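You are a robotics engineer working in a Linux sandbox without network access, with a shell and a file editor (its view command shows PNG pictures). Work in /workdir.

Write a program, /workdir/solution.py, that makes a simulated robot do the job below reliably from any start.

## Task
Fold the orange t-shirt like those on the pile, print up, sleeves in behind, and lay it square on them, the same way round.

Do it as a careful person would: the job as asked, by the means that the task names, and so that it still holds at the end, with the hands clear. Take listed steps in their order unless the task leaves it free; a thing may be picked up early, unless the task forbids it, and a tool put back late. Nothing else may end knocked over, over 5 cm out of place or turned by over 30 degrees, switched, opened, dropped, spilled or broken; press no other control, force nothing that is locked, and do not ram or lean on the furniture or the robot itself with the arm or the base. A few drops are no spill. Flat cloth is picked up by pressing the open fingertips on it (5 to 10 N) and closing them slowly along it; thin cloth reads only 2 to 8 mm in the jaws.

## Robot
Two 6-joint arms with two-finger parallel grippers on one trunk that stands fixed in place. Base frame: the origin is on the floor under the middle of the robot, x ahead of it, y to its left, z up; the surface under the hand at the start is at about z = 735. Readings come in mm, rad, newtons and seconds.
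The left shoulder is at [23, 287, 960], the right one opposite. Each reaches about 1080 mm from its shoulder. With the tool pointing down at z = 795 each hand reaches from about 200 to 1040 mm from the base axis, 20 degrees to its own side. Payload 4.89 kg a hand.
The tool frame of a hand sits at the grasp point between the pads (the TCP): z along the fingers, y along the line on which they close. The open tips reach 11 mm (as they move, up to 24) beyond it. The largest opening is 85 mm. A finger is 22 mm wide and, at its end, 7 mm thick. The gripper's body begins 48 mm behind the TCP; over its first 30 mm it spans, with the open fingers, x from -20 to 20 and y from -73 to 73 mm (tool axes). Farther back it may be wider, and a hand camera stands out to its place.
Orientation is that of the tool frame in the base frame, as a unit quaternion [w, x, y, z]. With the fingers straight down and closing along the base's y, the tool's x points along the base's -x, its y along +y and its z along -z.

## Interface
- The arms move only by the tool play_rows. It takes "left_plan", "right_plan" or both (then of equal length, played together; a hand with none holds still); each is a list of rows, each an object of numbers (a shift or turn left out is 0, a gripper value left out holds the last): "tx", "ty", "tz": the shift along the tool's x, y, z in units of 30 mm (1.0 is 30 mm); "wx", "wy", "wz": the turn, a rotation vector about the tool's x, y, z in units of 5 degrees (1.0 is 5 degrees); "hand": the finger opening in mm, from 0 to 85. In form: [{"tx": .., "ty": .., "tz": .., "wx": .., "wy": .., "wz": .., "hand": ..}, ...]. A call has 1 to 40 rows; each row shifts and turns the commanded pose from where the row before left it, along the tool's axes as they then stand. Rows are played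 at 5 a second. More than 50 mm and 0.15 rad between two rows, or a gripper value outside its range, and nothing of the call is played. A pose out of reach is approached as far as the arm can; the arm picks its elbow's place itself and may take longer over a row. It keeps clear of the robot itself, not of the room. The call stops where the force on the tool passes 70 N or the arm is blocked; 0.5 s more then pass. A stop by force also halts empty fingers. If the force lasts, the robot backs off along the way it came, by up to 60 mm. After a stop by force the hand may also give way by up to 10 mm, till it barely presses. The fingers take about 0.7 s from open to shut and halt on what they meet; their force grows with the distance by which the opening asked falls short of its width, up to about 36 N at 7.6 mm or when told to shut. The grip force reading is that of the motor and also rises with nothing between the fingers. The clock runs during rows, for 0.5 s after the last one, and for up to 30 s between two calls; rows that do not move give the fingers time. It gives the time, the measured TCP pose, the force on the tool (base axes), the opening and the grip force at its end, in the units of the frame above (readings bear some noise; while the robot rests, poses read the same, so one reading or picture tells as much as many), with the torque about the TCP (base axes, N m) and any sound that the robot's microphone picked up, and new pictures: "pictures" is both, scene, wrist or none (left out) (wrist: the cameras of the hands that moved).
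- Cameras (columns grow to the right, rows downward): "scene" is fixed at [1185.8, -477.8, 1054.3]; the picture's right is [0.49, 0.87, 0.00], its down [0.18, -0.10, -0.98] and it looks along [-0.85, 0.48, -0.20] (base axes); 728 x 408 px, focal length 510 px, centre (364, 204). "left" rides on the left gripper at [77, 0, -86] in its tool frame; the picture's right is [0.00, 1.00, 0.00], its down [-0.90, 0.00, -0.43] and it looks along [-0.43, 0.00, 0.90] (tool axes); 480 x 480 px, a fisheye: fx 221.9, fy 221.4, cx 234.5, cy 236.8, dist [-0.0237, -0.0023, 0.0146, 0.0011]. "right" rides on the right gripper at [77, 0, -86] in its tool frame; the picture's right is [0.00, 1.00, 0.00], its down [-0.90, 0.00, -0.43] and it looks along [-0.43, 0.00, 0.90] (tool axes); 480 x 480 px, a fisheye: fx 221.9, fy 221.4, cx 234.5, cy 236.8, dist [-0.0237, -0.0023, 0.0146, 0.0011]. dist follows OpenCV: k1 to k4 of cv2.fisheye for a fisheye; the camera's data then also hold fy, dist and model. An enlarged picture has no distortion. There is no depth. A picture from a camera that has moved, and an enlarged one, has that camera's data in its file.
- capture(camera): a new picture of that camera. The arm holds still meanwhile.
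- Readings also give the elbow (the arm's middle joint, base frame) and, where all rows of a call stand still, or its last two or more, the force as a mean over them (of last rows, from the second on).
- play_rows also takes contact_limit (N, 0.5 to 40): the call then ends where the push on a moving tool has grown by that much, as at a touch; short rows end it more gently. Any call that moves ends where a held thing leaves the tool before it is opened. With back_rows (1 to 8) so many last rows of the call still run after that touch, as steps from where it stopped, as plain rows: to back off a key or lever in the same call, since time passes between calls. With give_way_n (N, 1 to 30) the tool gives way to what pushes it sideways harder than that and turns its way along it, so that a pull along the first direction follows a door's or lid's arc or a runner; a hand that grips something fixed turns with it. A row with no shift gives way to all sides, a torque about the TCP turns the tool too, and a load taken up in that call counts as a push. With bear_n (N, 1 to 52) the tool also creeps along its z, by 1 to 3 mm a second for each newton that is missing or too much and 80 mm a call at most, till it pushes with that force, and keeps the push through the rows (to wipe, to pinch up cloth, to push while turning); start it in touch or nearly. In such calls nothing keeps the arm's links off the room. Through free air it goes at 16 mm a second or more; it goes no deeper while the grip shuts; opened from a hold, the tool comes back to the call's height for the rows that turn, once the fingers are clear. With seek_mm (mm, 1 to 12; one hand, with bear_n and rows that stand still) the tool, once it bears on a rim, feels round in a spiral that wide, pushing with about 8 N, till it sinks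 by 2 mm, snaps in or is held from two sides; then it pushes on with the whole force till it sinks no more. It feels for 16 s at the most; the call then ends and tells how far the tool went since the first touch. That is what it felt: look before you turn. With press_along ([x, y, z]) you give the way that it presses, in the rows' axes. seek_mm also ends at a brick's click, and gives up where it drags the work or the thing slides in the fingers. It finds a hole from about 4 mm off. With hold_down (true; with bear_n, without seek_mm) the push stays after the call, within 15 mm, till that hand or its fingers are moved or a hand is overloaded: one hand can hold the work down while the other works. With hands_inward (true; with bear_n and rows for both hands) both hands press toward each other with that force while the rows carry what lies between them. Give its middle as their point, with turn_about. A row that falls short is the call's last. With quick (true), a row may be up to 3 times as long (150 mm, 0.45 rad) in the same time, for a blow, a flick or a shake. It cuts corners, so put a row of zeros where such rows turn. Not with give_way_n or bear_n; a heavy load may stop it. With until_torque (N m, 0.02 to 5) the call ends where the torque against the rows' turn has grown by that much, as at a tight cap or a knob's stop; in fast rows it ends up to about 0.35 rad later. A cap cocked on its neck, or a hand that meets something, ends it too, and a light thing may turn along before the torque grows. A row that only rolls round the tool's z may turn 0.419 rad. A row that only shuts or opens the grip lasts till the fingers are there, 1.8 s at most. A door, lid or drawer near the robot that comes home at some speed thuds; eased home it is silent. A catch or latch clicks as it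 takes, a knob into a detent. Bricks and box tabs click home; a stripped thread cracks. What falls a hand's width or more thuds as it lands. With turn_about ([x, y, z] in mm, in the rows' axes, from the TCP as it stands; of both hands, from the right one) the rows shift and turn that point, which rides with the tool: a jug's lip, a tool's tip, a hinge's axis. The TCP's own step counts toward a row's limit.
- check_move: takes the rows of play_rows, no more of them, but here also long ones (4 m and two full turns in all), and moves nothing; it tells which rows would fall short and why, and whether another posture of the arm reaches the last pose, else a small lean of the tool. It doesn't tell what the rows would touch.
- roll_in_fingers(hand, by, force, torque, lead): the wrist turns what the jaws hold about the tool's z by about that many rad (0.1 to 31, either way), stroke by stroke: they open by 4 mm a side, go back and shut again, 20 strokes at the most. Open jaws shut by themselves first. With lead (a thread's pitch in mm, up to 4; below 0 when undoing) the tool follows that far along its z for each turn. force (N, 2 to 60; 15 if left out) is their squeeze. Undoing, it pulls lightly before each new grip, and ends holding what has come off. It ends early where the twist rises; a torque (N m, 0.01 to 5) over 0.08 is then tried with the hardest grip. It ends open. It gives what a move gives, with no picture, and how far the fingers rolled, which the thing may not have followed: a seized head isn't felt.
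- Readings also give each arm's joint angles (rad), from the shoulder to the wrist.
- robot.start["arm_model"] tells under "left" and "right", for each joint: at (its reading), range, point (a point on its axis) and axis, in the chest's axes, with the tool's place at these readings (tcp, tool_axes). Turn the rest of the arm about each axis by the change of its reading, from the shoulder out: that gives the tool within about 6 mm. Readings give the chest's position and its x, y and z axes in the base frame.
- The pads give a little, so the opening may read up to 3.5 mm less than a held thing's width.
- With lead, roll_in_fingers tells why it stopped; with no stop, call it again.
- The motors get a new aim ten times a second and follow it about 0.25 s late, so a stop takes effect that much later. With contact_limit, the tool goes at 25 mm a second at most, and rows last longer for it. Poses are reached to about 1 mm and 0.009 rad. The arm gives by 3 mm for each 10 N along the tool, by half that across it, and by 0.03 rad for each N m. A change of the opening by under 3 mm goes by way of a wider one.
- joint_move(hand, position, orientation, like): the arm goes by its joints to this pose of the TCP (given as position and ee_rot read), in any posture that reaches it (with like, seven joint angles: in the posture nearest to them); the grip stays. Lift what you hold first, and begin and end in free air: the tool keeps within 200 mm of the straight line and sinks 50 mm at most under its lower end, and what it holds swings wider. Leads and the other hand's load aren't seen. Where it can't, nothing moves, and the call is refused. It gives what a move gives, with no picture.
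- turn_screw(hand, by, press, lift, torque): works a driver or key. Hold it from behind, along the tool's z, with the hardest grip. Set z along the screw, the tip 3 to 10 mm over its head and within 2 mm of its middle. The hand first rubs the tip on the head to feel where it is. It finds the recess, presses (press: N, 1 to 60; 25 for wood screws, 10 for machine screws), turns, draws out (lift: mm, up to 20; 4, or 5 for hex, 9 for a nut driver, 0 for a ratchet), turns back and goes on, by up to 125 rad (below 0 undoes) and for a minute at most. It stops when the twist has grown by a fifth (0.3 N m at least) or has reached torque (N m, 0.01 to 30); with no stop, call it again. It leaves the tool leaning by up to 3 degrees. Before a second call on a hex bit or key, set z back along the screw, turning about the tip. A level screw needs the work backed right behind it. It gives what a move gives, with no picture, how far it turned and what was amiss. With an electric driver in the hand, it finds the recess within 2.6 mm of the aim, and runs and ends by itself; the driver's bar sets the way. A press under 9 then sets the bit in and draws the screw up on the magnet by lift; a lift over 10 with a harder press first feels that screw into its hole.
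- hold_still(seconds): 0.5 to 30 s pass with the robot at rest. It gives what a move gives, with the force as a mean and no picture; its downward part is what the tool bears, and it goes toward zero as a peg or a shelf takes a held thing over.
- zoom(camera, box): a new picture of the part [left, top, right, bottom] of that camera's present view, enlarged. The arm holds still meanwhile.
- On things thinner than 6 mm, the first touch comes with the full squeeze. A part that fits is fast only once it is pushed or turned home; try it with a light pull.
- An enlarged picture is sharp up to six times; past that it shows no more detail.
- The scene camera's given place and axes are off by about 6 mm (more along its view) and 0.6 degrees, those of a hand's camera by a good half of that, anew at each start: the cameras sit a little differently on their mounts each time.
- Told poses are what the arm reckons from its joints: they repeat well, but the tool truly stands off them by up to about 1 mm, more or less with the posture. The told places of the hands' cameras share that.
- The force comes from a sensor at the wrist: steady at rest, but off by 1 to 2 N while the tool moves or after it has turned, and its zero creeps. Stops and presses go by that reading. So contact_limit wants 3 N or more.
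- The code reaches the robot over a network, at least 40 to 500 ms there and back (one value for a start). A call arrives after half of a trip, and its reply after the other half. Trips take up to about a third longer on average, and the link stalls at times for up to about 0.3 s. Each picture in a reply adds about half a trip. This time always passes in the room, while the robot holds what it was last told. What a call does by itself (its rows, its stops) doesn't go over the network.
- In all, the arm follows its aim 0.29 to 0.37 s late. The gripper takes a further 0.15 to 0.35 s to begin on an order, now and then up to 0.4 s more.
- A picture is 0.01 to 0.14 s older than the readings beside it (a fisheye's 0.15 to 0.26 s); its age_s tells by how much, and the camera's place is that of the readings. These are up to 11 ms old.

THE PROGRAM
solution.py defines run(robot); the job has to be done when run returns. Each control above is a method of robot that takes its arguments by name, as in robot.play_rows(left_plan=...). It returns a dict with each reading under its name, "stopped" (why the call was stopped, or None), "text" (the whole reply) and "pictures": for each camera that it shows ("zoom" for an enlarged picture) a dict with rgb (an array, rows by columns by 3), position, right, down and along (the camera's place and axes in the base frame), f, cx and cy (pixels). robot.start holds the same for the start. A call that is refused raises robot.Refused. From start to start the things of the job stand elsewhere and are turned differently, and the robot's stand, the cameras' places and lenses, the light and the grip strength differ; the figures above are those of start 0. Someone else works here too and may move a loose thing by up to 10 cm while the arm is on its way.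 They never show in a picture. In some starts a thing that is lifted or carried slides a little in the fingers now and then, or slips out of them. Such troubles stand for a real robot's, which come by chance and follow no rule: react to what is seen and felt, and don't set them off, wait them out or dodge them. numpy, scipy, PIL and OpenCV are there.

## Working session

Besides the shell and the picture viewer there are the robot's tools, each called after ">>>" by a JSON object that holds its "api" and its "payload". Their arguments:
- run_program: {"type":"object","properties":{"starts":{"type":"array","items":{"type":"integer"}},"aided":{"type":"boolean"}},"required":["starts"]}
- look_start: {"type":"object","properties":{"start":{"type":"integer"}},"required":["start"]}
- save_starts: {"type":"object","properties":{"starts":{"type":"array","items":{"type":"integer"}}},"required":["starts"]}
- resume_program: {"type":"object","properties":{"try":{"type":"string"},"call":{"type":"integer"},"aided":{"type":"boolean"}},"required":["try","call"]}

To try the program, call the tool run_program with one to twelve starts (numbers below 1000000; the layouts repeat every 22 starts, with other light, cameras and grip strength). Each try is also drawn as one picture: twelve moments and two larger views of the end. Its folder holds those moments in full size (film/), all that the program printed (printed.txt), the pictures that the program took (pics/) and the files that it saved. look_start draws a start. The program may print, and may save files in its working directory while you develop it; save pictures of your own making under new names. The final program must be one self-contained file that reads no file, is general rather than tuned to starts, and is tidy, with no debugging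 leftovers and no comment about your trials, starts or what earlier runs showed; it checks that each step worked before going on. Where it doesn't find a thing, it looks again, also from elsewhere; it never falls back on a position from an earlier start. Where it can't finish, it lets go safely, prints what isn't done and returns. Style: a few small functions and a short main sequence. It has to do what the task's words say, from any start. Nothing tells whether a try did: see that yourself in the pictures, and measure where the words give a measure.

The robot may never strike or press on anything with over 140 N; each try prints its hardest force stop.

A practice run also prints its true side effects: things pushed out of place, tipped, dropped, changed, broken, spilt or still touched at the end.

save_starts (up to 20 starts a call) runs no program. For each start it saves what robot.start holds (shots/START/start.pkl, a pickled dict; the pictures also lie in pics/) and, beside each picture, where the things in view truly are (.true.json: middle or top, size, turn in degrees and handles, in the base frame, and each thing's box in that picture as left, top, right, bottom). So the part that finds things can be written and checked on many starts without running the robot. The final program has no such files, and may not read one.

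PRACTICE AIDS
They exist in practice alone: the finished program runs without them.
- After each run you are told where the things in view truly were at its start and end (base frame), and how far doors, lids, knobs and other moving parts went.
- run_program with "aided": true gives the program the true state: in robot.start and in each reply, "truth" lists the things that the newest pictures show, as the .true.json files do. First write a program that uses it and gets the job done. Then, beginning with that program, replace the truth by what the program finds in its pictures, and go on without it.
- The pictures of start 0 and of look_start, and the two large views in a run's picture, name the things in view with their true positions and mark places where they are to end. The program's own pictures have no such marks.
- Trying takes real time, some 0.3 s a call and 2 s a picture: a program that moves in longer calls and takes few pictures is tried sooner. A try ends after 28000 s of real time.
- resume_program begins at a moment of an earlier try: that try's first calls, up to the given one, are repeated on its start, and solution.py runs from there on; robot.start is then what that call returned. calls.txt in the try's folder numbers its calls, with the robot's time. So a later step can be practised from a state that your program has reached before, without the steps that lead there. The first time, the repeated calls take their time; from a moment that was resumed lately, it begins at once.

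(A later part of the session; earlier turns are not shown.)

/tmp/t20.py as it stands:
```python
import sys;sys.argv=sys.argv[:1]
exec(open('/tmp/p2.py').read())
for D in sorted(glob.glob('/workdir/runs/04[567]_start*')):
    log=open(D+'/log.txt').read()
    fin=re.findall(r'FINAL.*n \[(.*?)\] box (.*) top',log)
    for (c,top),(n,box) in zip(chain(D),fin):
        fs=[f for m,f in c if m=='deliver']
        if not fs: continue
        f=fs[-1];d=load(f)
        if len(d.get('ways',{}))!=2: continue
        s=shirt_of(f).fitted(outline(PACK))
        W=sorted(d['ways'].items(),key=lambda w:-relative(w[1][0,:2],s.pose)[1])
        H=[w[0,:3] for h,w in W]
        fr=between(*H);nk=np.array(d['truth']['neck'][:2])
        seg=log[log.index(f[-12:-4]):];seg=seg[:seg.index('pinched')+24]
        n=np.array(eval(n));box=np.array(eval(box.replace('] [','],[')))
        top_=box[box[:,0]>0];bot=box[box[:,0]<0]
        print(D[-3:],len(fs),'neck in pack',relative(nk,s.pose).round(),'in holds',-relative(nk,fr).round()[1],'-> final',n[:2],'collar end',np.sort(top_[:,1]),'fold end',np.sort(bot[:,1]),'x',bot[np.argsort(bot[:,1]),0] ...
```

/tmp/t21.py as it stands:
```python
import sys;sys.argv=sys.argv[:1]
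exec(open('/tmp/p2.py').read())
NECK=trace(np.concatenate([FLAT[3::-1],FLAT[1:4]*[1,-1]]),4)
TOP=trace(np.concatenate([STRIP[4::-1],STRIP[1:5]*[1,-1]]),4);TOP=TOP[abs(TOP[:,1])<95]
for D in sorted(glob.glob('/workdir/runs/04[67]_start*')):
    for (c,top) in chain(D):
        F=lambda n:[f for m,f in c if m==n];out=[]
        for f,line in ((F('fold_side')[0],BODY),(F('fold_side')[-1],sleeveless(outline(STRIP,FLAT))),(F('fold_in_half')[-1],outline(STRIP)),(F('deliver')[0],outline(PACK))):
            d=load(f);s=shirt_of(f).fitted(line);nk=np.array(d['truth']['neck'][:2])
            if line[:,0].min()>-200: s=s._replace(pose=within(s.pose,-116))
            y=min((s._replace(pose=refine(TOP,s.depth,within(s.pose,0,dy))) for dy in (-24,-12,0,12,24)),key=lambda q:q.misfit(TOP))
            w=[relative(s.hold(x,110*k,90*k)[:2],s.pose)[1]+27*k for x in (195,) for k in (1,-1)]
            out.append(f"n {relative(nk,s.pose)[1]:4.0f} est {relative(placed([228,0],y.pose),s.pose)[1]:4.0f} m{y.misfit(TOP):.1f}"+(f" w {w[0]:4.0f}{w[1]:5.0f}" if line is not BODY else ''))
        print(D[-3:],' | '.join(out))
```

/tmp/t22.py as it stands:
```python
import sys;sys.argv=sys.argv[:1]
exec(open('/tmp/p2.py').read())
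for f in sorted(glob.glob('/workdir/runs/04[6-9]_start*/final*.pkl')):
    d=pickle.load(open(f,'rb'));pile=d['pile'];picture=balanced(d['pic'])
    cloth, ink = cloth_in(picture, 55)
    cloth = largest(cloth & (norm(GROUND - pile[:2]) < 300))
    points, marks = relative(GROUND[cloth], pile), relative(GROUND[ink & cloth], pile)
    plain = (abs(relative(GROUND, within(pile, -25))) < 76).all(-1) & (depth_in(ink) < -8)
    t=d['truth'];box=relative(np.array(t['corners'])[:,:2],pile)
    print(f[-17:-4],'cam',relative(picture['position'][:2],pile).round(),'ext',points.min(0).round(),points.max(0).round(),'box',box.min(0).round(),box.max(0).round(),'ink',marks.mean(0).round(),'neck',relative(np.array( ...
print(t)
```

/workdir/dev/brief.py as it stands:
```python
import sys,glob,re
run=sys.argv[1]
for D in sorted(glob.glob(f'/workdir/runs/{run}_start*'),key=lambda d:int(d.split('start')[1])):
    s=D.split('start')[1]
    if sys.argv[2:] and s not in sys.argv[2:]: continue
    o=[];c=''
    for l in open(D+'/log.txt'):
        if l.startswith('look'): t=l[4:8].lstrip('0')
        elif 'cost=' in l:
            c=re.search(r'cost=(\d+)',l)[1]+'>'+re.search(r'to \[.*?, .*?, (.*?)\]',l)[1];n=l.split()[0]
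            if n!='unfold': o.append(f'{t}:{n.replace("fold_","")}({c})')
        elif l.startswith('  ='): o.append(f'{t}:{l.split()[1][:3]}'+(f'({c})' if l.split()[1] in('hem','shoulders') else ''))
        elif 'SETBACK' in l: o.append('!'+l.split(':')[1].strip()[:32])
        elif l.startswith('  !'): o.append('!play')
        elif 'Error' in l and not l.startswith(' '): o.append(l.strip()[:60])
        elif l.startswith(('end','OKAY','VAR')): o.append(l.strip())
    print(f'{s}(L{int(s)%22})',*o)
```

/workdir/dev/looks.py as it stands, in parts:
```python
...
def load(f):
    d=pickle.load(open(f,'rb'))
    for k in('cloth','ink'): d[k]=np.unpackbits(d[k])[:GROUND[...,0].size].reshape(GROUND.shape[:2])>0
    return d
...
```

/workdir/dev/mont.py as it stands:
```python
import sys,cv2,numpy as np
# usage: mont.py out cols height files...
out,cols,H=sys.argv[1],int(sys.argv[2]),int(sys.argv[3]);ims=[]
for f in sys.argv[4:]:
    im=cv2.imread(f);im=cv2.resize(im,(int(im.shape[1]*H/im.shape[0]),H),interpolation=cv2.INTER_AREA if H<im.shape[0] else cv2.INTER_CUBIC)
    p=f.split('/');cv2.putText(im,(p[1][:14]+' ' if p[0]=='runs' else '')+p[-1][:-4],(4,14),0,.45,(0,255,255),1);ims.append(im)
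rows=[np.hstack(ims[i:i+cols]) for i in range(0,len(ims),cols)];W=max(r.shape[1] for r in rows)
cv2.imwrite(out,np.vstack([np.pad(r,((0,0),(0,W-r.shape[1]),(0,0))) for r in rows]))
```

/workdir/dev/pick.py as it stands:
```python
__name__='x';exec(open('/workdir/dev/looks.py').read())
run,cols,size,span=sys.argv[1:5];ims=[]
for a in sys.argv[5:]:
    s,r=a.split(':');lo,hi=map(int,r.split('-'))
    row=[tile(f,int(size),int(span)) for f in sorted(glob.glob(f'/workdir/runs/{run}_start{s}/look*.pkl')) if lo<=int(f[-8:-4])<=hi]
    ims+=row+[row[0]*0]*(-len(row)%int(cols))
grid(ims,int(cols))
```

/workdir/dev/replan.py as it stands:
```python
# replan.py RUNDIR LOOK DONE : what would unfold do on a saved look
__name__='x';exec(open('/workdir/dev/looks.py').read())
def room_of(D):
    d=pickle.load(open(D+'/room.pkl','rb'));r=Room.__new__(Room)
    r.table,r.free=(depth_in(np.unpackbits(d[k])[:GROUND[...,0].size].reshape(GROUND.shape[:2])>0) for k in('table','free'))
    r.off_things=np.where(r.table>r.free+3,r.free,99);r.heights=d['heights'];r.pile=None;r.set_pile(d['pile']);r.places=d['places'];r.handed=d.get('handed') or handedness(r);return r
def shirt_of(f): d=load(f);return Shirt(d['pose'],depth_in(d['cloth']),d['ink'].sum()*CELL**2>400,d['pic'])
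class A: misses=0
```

```bash
cd /workdir; python3 dev/brief.py 048 | cut -c1-520; sed -i 's/04\[567\]/048/' /tmp/t20.py; python3 /tmp/t20.py | sed "s/'//g; s/  */ /g"; sed -i 's/04\[6-9\]/048/; /^print(t)/d' /tmp/t22.py; python3 /tmp/t22.py | sed 's/  */ /g'; python3 dev/mont.py v/a.png 5 360 runs/048*/top*.png
```

```text
243(L1) 29:tra 88:tra 127:str 165:sho(13>72) 212:tra 251:str 285:sho(13>72) 334:hem(14>72) !play 380:sho(14>72) 426:hem(13>84) 460:Non 464:side(0>85) 495:side(0>85) 526:in_half(3>85) RuntimeError: time end real=3689
244(L2) 31:tra 92:tra 126:str 162:sho(38>-6) 201:hem(43>-6) !the fingers did not catch the cl 282:sho(38>-6) 321:Non 327:side(4>-5) 365:side(10>-7) 397:in_half(3>-7) 439:deliver(4>-51) !the shirt sticks out over the pi !the pile is not to be made out [ !the pile is not to be made out [ !the pile is not to be made out [ !the pile is not to be made out [ end real=2514
249(L7) 32:tra 94:tra 136:str 172:sho(31>-12) 212:hem(34>-12) 248:Non 253:side(2>-10) 288:side(3>-8) 324:in_half(2>-8) 393:deliver(12>-43) 464:deliver(10>-2) OKAY end real=3047
251(L9) 26:tra 84:tra 114:str 147:sho(14>-72) 183:Non 186:side(4>-74) 217:side(0>-74) 246:in_half(2>-73) !the fingers did not catch the cl 280:in_half(2>-73) 323:deliver(2>8) !the print is not in the middle 385:lif 424:tra 459:str 495:sho(15>-72) RuntimeError: time end real=3640
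253(L11) 23:tra 78:tra 108:str 139:sho(26>6) 176:hem(30>6) 210:Non 214:side(3>6) 244:side(7>6) 275:in_half(3>5) 320:deliver(10>-36) !the shirt sticks out over the pi 384:lif 417:tra 447:str 483:sho(26>6) 520:hem(30>6) RuntimeError: time end real=3658
254(L12) 29:tra 91:tra 134:str !play 165:sho(29>-18) 211:hem(30>12) 246:sho(27>12) 287:hem(30>12) 322:Non 328:side(0>12) 358:side(2>13) !the shirt doesn't lie as it shou 393:tra 429:str 458:tra 502:str 534:hem(32>-180) RuntimeError: time end real=3727
255(L13) 27:tra 87:tra 121:str 153:sho(15>102) 192:hem(19>102) 242:Non 246:side(1>104) 274:side(0>103) 302:in_half(4>104) 345:deliver(1>-59) OKAY end real=2730
256(L14) 27:tra 89:tra !the fingers did not catch the cl 151:str 182:sho(29>138) 221:hem(22>132) 257:Non 261:side(0>131) 288:side(7>132) 322:in_half(5>132) 364:deliver(0>-75) !the fingers did not catch the cl 398:deliver(0>-75) OKAY end real=3023
258(L16) 24:tra 82:tra 112:str 141:sho(25>-24) 172:Non 175:side(3>-24) 204:side(2>-23) 231:in_half(1>-23) 271:deliver(10>-37) OKAY end real=2464
259(L17) 24:tra 78:tra 110:str 139:sho(22>24) 177:hem(24>114) 216:Non 219:side(3>114) 247:side(2>115) 277:in_half(6>114) 319:deliver(1>-49) OKAY end real=2847
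261(L19) 23:tra 77:tra 110:str !play !the fingers did not catch the cl !the fingers did not catch the cl !play !the fingers did not catch the cl !play !the fingers did not catch the cl !the fingers did not catch the cl !the fingers did not catch the cl !play !the fingers did not catch the cl !play !the fingers did not catch the cl !play !the fingers did not catch the cl !the fingers did not catch the cl !play !the fingers did not catch the cl !play !the fingers did not catch the cl !the fingers did not catch the cl
262(L20) 30:tra 92:tra 129:str 165:sho(2>168) 202:hem(2>168) 240:Non 245:side(0>171) 281:side(0>171) 314:in_half(0>170) 359:deliver(1>27) !the print is not in the middle 416:lif 459:tra 500:str 534:sho(2>168) RuntimeError: time end real=3622
244 1 neck in pack [100. 9.] in holds -9.0 -> final [122 -36] collar end [-117 124] fold end [-99 94] x [-119 -92] [106 118] [(l, [0, 42]), (r, [28, 38])] [] [[7.3, 4.0]]
249 2 neck in pack [100. -19.] in holds 19.0 -> final [108 6] collar end [-127 85] fold end [-104 94] x [-108 -102] [101 112] [(r, [15, 45]), (l, [40, 56])] [[-6 -8]] [[6.4, 6.1]]
251 1 neck in pack [114. 21.] in holds -21.0 -> final [120 -17] collar end [-113 111] fold end [-88 94] x [-117 -117] [102 92] [(r, [0, 41]), (l, [28, 48])] [] [[6.8, 7.7]]
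253 1 neck in pack [96. 3.] in holds -3.0 -> final [101 -16] collar end [-128 99] fold end [-94 88] x [-121 -111] [ 82 109] [(l, [0, 31]), (r, [28, 53])] [] [[7.5, 5.2]]
255 1 neck in pack [110. -13.] in holds 13.0 -> final [109 14] collar end [-88 127] fold end [-96 98] x [-116 -123] [109 86] [(l, [0, 41]), (r, [15, 43])] [] [[7.2, 6.3]]
256 2 neck in pack [105. -3.] in holds 3.0 -> final [124 0] collar end [-110 98] fold end [-90 91] x [-107 -106] [121 117] [(l, [0, 41]), (r, [15, 30])] [[10 -2], [ 2 -10]] [[4.1, 6.9]]
258 1 neck in pack [94. 3.] in holds -3.0 -> final [120 -13] collar end [-106 110] fold end [-99 97] x [-106 -106] [110 107] [(l, [0, 40]), (r, [28, 30])] [[0 8]] [[6.5, 6.5]]
259 1 neck in pack [98. -7.] in holds 7.0 -> final [111 -1] collar end [-109 101] fold end [-96 90] x [-118 -114] [ 93 102] [(r, [0, 42]), (l, [15, 44])] [[10 -2]] [[6.7, 6.4]]
262 1 neck in pack [108. 29.] in holds -29.0 -> final [121 -32] collar end [-110 99] fold end [-102 101] x [-117 -108] [119 110] [(r, [0, 11]), (l, [15, 30])] [[ 6 -12], [ 8 -2]] [[7.8, 6.5]]
244/final0483 cam [-2. 1.] ext [-120. -121.] [134. 131.] box [-119. -117.] [118. 124.] ink [-24. -7.] neck [122. -36.] False 0.12
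249/final0520 cam [0. 0.] ext [-114. -121.] [122. 100.] box [-108. -127.] [112. 94.] ink [-26. 4.] neck [108. 6.] True 0.06
251/final0362 cam [-0. 1.] ext [-128. -116.] [127. 111.] box [-117. -113.] [102. 111.] ink [-38. -19.] neck [120. -17.] False 0.09
253/final0365 cam [0. 1.] ext [-123. -128.] [111. 106.] box [-121. -128.] [109. 99.] ink [-36. -15.] neck [101. -16.] True 0.08
255/final0382 cam [0. 0.] ext [-135. -104.] [121. 122.] box [-123. -96.] [109. 127.] ink [-29. 6.] neck [109. 14.] True 0.06
256/final0436 cam [1. 0.] ext [-113. -118.] [137. 102.] box [-107. -110.] [121. 98.] ink [-14. 3.] neck [124. -0.] True 0.07
258/final0313 cam [0. 0.] ext [-121. -112.] [121. 115.] box [-106. -106.] [110. 110.] ink [-17. -4.] neck [120. -13.] True 0.1
259/final0357 cam [ 0. -0.] ext [-131. -107.] [116. 102.] box [-118. -109.] [102. 101.] ink [-31. 1.] neck [111. -1.] True 0.07
262/final0399 cam [ 1. -1.] ext [-125. -114.] [123. 109.] box [-117. -110.] [119. 101.] ink [-20. -22.] neck [121. -32.] False 0.11
```

View /workdir/v/a.png

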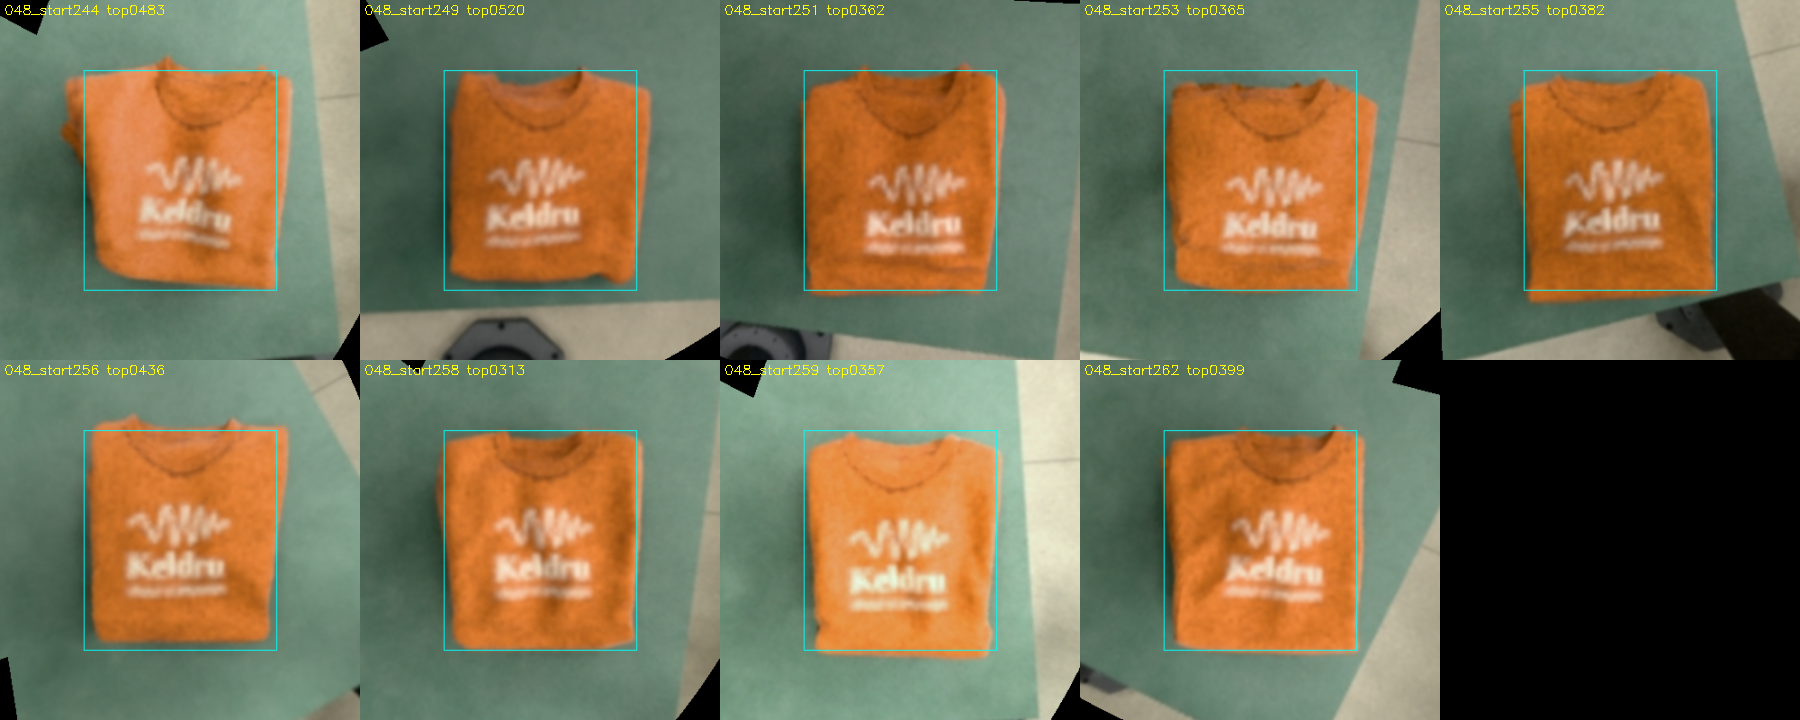

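```bash
cd /workdir; head -40 runs/048_start261/log.txt | cut -c1-420; echo; grep -n "pile" runs/048_start244/log.txt | cut -c1-200; tail -22 runs/048_start244/log.txt | cut -c1-220; grep "! " runs/048_start2[45]*/log.txt | cut -c1-420; python3 dev/pick.py 048 5 380 1100 261:0-200 244:480-700 254:320-395
```

```text
pile [612, -379, -58]
look0023 real=43 area=32 ink=0 (0.18, 823.0)
  edges []
  unfold t=23 cpu=73 cost=0.6 to [840, -215, -78] r[786, -16] tilt [0, 23]
   pinched [3.1]
  = trail
look0077 real=638 area=61 ink=0 (0.33, 776.0)
  unfold t=78 cpu=78 cost=1.0 to [880, -125, 102] r[778, -14] tilt [0, 17]
   pinched [3.1]
  = trail
look0110 real=797 area=59 ink=0 (0.33, 779.0)
  unfold t=110 cpu=81 cost=5.8 to [873, -51, 24] l[825, 93] tilt [0, 23] r[978, -396] tilt [15, 52]
   drift [ 8 -4]
   pinched [3.5, 0.4]
  = stretch
look0148 real=950 area=56 ink=664 (0.19, 96.0)
  unfold t=148 cpu=87 cost=1.0 to [880, -125, 102] r[595, -473] tilt [0, 17]
  ! play stopped in row 9 (right hand): the held thing left the tool; the commanded pose is now the measured one [] [([595, -474, 801], [-0.353, 0.421, 0.0, 2.04, 2.461, 1.571, 0.086], 0.0)]
  SETBACK in pinch : the fingers did not catch the cloth [85.0, 0.0]
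look0181 real=998 area=56 ink=693 (0.19, 96.0)
  unfold t=181 cpu=93 cost=1.0 to [880, -125, 102] r[595, -473] tilt [0, 17]
  SETBACK in pinch : the fingers did not catch the cloth [85.0, 0.0]
look0214 real=1042 area=56 ink=726 (0.19, 96.0)
  unfold t=214 cpu=98 cost=1.0 to [880, -125, 102] r[595, -473] tilt [0, 17]
  ! play stopped in row 9 (right hand): the held thing left the tool; the commanded pose is now the measured one [] [([595, -472, 800], [-0.349, 0.424, 0.0, 2.04, 2.464, 1.573, 0.084], 0.0)]
  SETBACK in pinch : the fingers did not catch the cloth [85.0, 0.0]
look0246 real=1075 area=56 ink=686 (0.19, 96.0)
  unfold t=247 cpu=102 cost=1.0 to [880, -125, 102] r[595, -473] tilt [0, 17]
  ! play stopped in row 9 (right hand): the held thing left the tool; the commanded pose is now the measured one [] [([595, -473, 799], [-0.351, 0.426, 0.0, 2.042, 2.47, 1.571, 0.084], 0.0)]
  SETBACK in pinch : the fingers did not catch the cloth [85.0, 0.0]
  SETBACK in lay_flat : the fingers did not catch the cloth [85.0, 37.8]
look0279 real=1110 area=56 ink=673 (0.19, 96.0)
  unfold t=279 cpu=107 cost=1.1 to [880, -125, 102] r[704, -404] tilt [0, 17]
  SETBACK in pinch : the fingers did not catch the cloth [85.0, 0.0]
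look0310 real=1142 area=56 ink=679 (0.19, 96.0)
  unfold t=310 cpu=113 cost=1.1 to [880, -125, 102] r[704, -404] tilt [0, 17]
  ! play stopped in row 9 (right hand): the held thing left the tool; the commanded pose is now the measured one [] [([705, -404, 802], [-0.183, 0.607, 0.0, 1.705, 2.311, 1.573, -1.742], 0.0)]
  SETBACK in pinch : the fingers did not catch the cloth [85.0, 0.0]
look0342 real=1177 area=56 ink=659 (0.19, 96.0)
  unfold t=343 cpu=119 cost=1.1 to [880, -125, 102] r[704, -404] tilt [0, 17]

1:pile [589, -237, -30]
62:pile [610, -237, -51]
68:  SETBACK in check : the shirt sticks out over the pile
70:  SETBACK in look_at_pile : the pile is not to be made out [85.1, 85.1]
71:  SETBACK in look_at_pile : the pile is not to be made out [85.1, 85.1]
72:  SETBACK in look_at_pile : the pile is not to be made out [85.1, 85.1]
73:  SETBACK in look_at_pile : the pile is not to be made out [85.1, 85.1]
look0365 real=1584 area=130 ink=0 (0.72, 774.0)
   fit [892, -10, -7] mean/90/95/max [3, 6, 9, 18] 
  fold_side t=365 cpu=56 cost=10.0 to [892, -10, -7] l[721, -137] tilt [15, 27] r[997, -213] tilt [15, 40]
   pinched [3.3, 2.3]
look0397 real=1757 area=85 ink=0 (0.5, 774.0)
   fit [891, -7, -7] mean/90/95/max [4, 9, 11, 15] 
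  fold_in_half t=397 cpu=60 cost=3.1 to [897, -7, -7] l[688, 83] tilt [0, 36] r[681, -49] tilt [15, 40]
   drift [-4  6]
   pinched [5.3, 5.6]
pile [610, -237, -51]
look0439 real=1989 area=45 ink=0 (0.26, 778.0)
   fit [916, -17, -9] mean/90/95/max [4, 8, 10, 18] 
  deliver t=440 cpu=65 cost=4.9 to [610, -237, -51] l[837, 71] tilt [0, 42] r[814, -77] tilt [28, 38]
   pinched [7.3, 4.0]
   reach x [150, -77]
  SETBACK in check : the shirt sticks out over the pile
FINAL h [118, 124, 24] [114, -67, 50] s [33, -70, 51] [57, 129, 58] n [122, -36, 44] box [-119, -99, 63] [106, -117, 67] [118, 124, 24] [-92, 94, 49] top 86.0
  SETBACK in look_at_pile : the pile is not to be made out [85.1, 85.1]
  SETBACK in look_at_pile : the pile is not to be made out [85.1, 85.1]
  SETBACK in look_at_pile : the pile is not to be made out [85.1, 85.1]
  SETBACK in look_at_pile : the pile is not to be made out [85.1, 85.1]
end real=2514
runs/048_start243/log.txt:  ! play None ['right hand out of reach, approached as far as the arm can: row 29 (row 29: the arm would meet the other arm; short by 5.0 mm and 0.0 rad)'] [([916, 152, 811], [0.072, 1.0, 0.0, 1.11, 2.492, 1.265, -0.646], 85.2), ([761, 156, 1042], [0.642, 0.867, 0.0, 0.808, 2.157, 1.963, 0.536], 85.2)]
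runs/048_start254/log.txt:  ! play None ['right hand out of reach, approached as far as the arm can: row 23 (row 23: the arm would meet the other arm; short by 4.0 mm and 0.0 rad)'] [([798, 34, 1135], [0.295, 0.808, 0.0, 0.489, 1.442, 1.484, -0.424], 85.2), ([804, -62, 1014], [0.365, 0.653, 0.0, 1.216, 2.311, 1.84, 0.358], 85.2)]Traceback (most recent call last):
  File "/workdir/dev/pick.py", line 6, in <module>
    ims+=row+[row[0]*0]*(-len(row)%int(cols))
              ~~~^^^
IndexError: list index out of range
```

View /workdir/v/a.png

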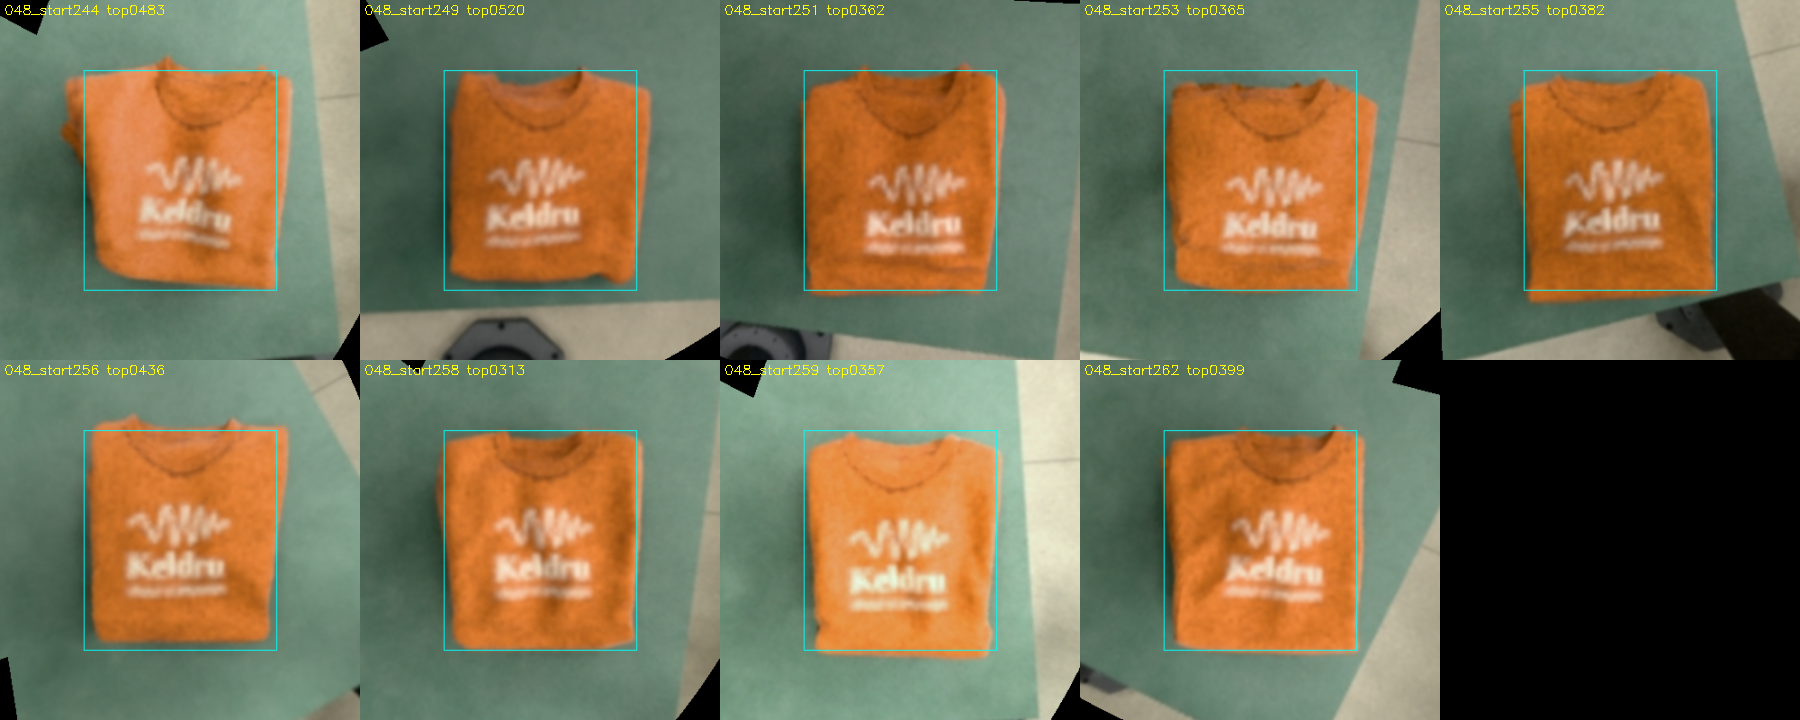

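```bash
cd /workdir; python3 dev/pick.py 048 5 380 1100 261:0-200 254:285-395 244:150-400; sed -n 38,62p runs/048_start261/calls.txt | tr '\n' ';'; ls runs/048_start261/pics | head -24 | tr '\n' ' '; python3 - <<'E'
import pickle,numpy as np
d=pickle.load(open('/workdir/runs/048_start261/look0110.pkl','rb'))
for h,w in d['ways'].items(): print(h,np.round(w[:,:3]).astype(int).tolist())
E
```

```text
38 110.5 s capture;39 119.5 s play_rows;40 119.7 s capture;41 120.0 s capture;42 122.5 s play_rows;43 124.2 s play_rows;44 126.8 s play_rows;45 133.6 s play_rows;46 135.2 s play_rows;47 136.4 s play_rows;48 143.7 s play_rows;49 143.9 s capture;50 145.9 s play_rows;51 146.0 s capture;52 148.0 s play_rows;53 148.2 s capture;54 156.9 s play_rows;55 159.0 s play_rows;56 160.7 s play_rows;57 161.8 s play_rows;58 162.8 s play_rows;59 163.8 s play_rows;60 164.8 s play_rows;61 165.9 s play_rows;62 166.9 s play_rows;000_left.json 000_left.png 000_right.json 000_right.png 000_scene.json 000_scene.png 002_left.json 002_left.png 003_right.json 003_right.png 006_left.json 006_left.png 007_right.json 007_right.png 010_left.json 010_left.png 011_right.json 011_right.png 013_left.json 013_left.png 014_right.json 014_right.png 017_right.json 017_right.png left [[825, 93, 0], [775, 93, 101], [724, 93, 252], [545, 83, 395], [545, 83, 360], [728, 165, 180], [886, 235, 50], [906, 244, 15]]
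right [[978, -396, 0], [928, -396, 101], [877, -395, 252], [753, -385, 395], [753, -385, 360], [936, -303, 180], [1094, -233, 50], [1114, -224, 15]]
```

View /workdir/v/a.png

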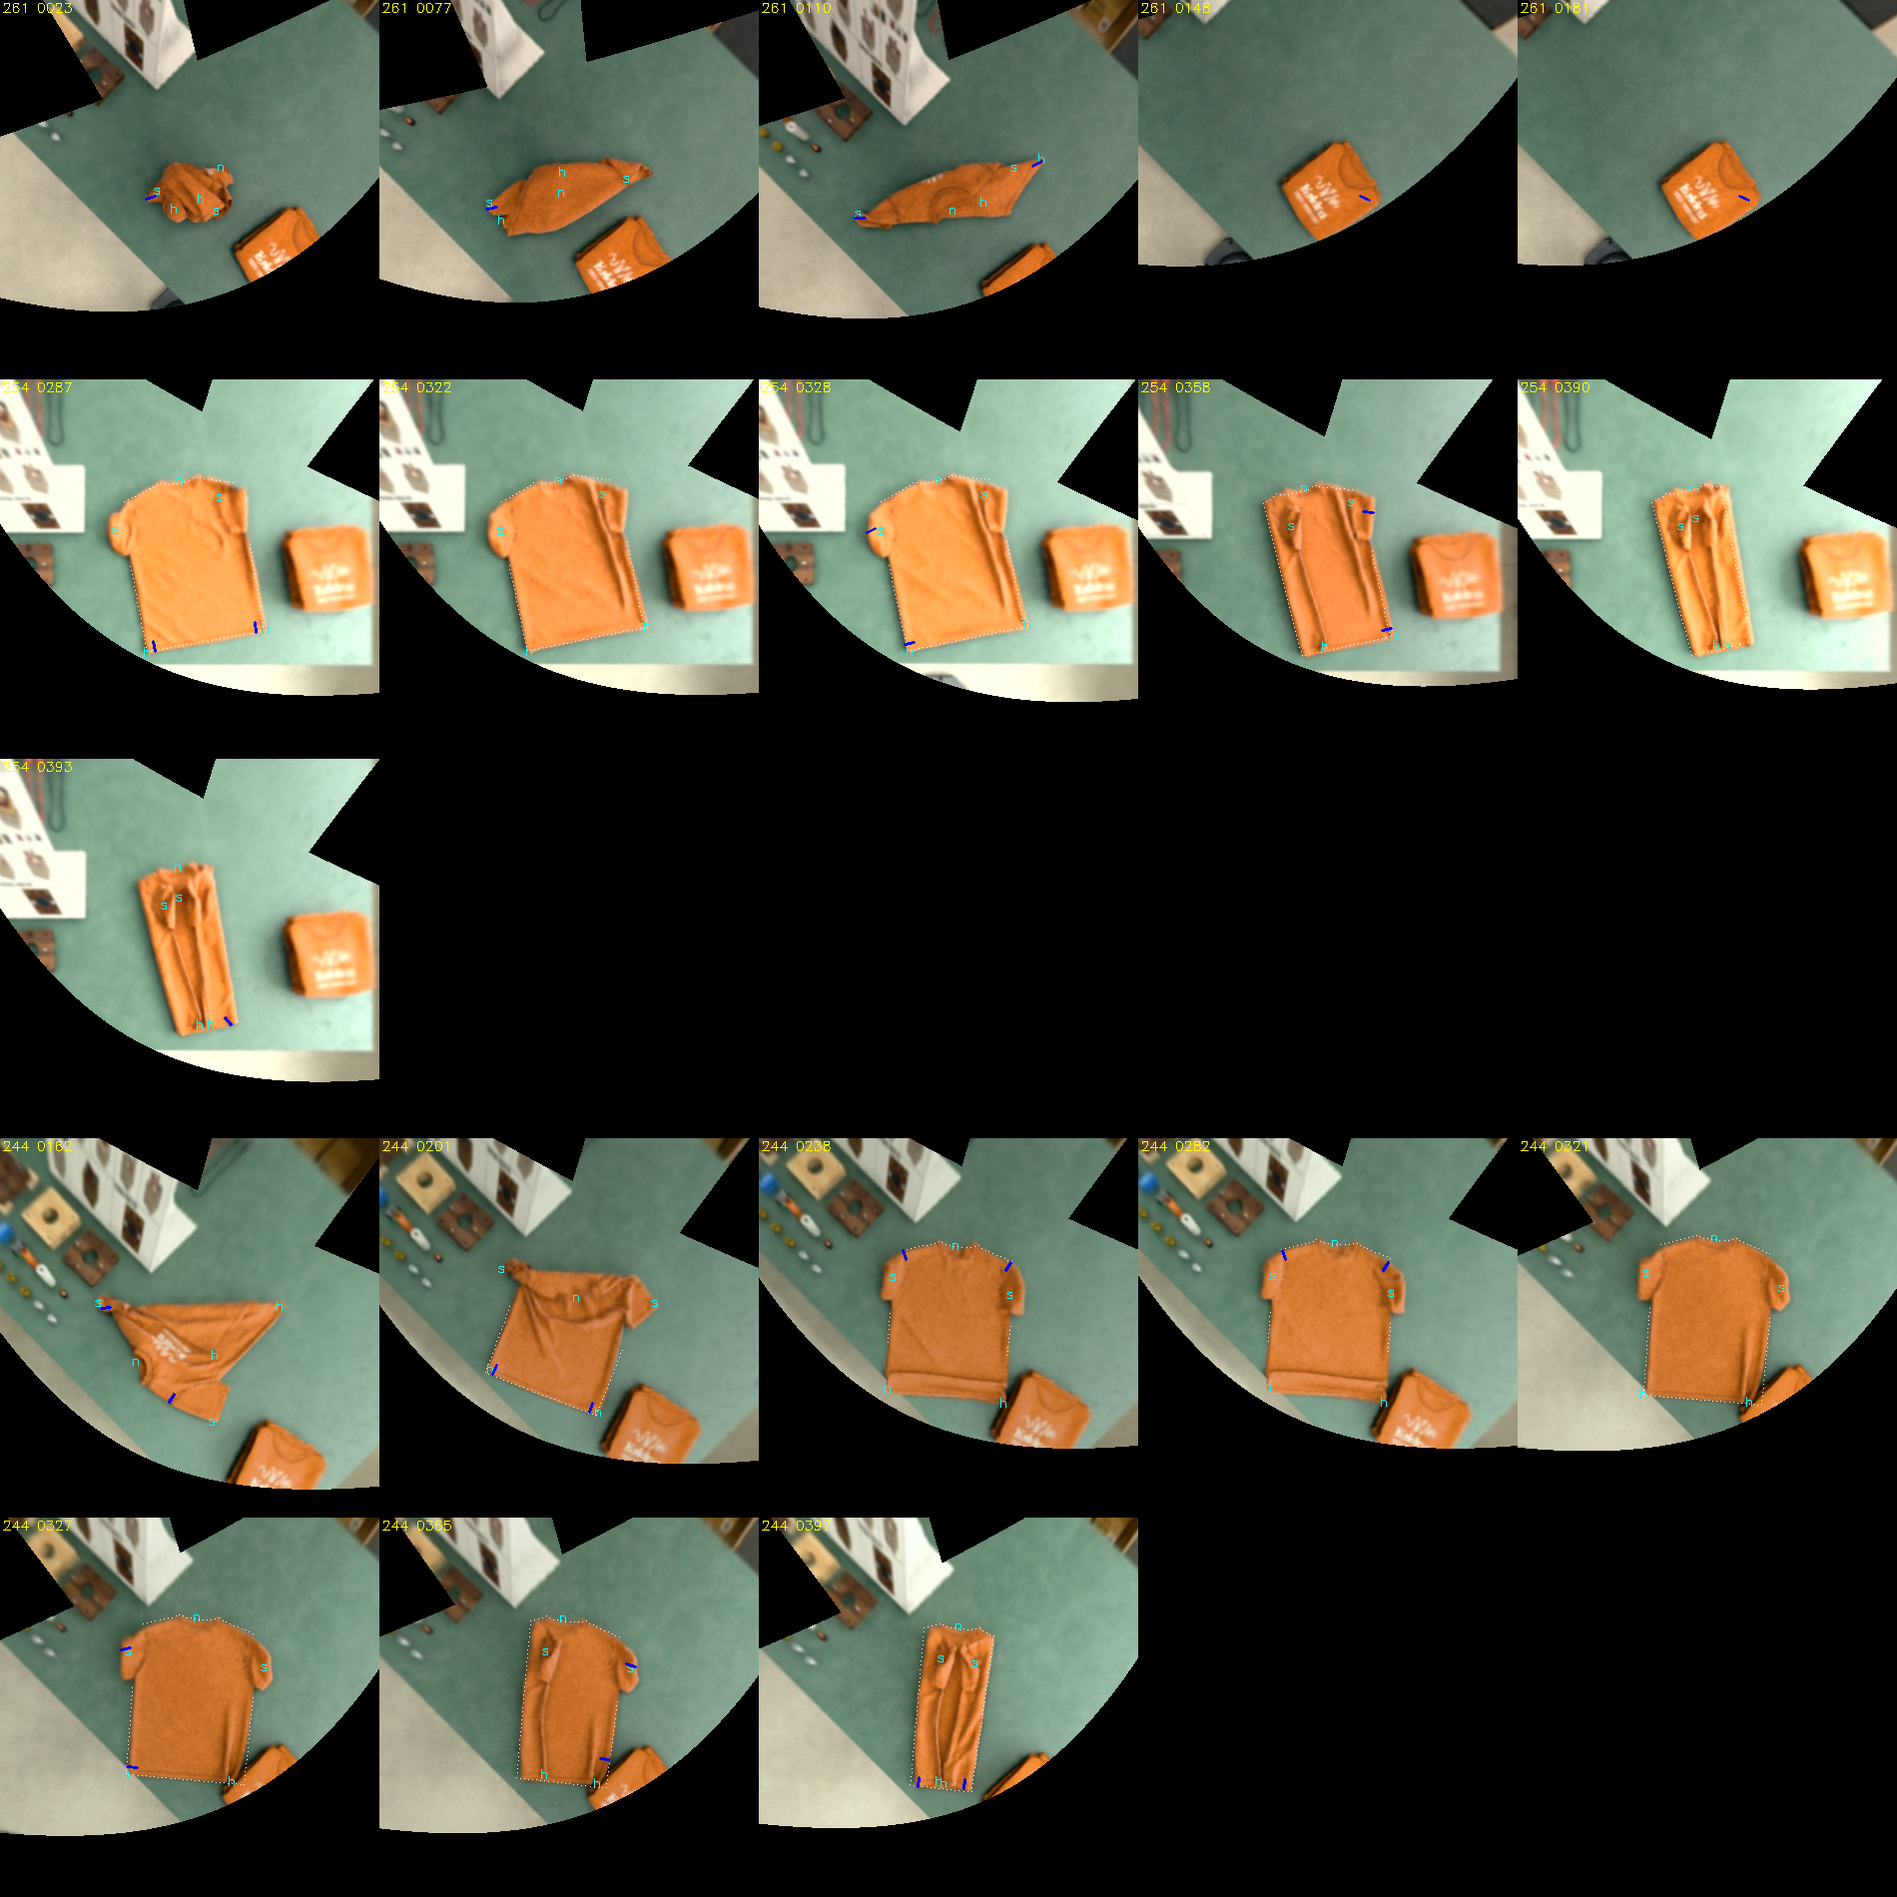

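```bash
cd /workdir; grep -h "SETBACK in pinch" runs/048_start261/log.txt | sed 's/.*cloth//' | tr -d '[],' | awk '{print ($1<$2?$1:$2)}' | sort -n | uniq -c | tr '\n' ';'; echo; grep "left the tool\|slipped" runs/04[3-8]*/log.txt | grep -v start261 | cut -c1-200 | head; grep -h -A2 "pinched.*[[ ][01]\.[0-9]" runs/04[5-8]*/log.txt | grep pinched | tr -d '\n' | sed 's/   pinched//g'; echo; sed -i 's/04\[67\]/048/' /tmp/t21.py; python3 /tmp/t21.py; python3 /tmp/p2.py 048 251 262 249 253 244
```

```text
     80 0.0;
runs/043_start153/log.txt:  SETBACK in perform : the shirt slipped or the hands were stopped
runs/046_start201/log.txt:  ! play stopped in row 6 (left hand): the held thing left the tool; the commanded pose is now the measured one [] [([1057, -121, 852], [0.154, 1.311, 0.0, 0.59, 2.742, 1.534
runs/046_start201/log.txt:  SETBACK in perform : the shirt slipped or the hands were stopped [38.4, 37.7]
 [3.2, 1.5] [2.5, 1.5] [1.6, 3.2] [4.1, 1.9] [2.2, 1.9] [1.5, 3.2] [1.5] [2.8, 1.6] [2.8, 1.6] [1.9, 4.0] [1.9, 3.5] [1.9] [3.5, 1.9] [3.2, 1.9] [2.4, 1.9] [1.9, 3.2] [1.7, 3.6] [1.6] [1.2, 3.7] [1.9] [1.9, 4.0] [2.9, 1.9] [1.9, 2.8] [1.6, 3.1] [1.9, 2.9] [1.9, 3.1] [1.9, 3.5] [3.3, 1.2] [1.6] [1.9, 1.9] [1.9, 2.4] [1.5, 2.4] [1.3, 2.8] [1.7] [3.5, 0.4] [3.1, 1.9]
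244 n    9 est    2 m1.2 | n   10 est   -0 m1.1 w   96 -155 | n    4 est   -5 m1.3 w   90  -99 | n    9 est   14 m2.9 w   91  -95
249 n   -4 est    3 m1.5 | n  -21 est  -16 m1.5 w  101 -160 | n  -18 est   -6 m1.9 w  101  -98 | n  -19 est    9 m3.8 w  100  -90
251 n    8 est    6 m1.8 | n   16 est   12 m2.5 w  104 -158 | n   16 est   12 m3.1 w  102 -104 | n   21 est    9 m2.2 w  104 -101
253 n    3 est    0 m2.3 | n    6 est   -0 m2.2 w   99 -150 | n    5 est    1 m1.9 w   97 -102 | n    3 est    1 m2.8 w   95  -94
255 n   -8 est   -8 m1.9 | n  -14 est  -13 m1.8 w   99 -160 | n  -14 est  -11 m1.7 w   99 -101 | n  -13 est   -5 m1.5 w   99  -98
256 n   10 est   19 m4.0 | n    2 est   10 m4.0 w  104 -160 | n   -4 est    5 m3.5 w   99 -100 | n   -3 est   -3 m1.2 w   99  -97
258 n    3 est   -3 m2.4 | n    0 est   -6 m2.4 w  100 -160 | n    3 est   -4 m2.4 w  103  -99 | n    3 est    6 m4.2 w   97  -97
259 n   -1 est   -2 m1.8 | n   -3 est   -6 m1.9 w  104 -154 | n   -5 est   -5 m1.7 w  102 -102 | n   -7 est    5 m2.4 w   97 -102
262 n   18 est    8 m1.5 | n   22 est    8 m1.4 w   98 -155 | n   28 est   13 m1.5 w  104 -108 | n   29 est   15 m2.5 w  101 -105
```

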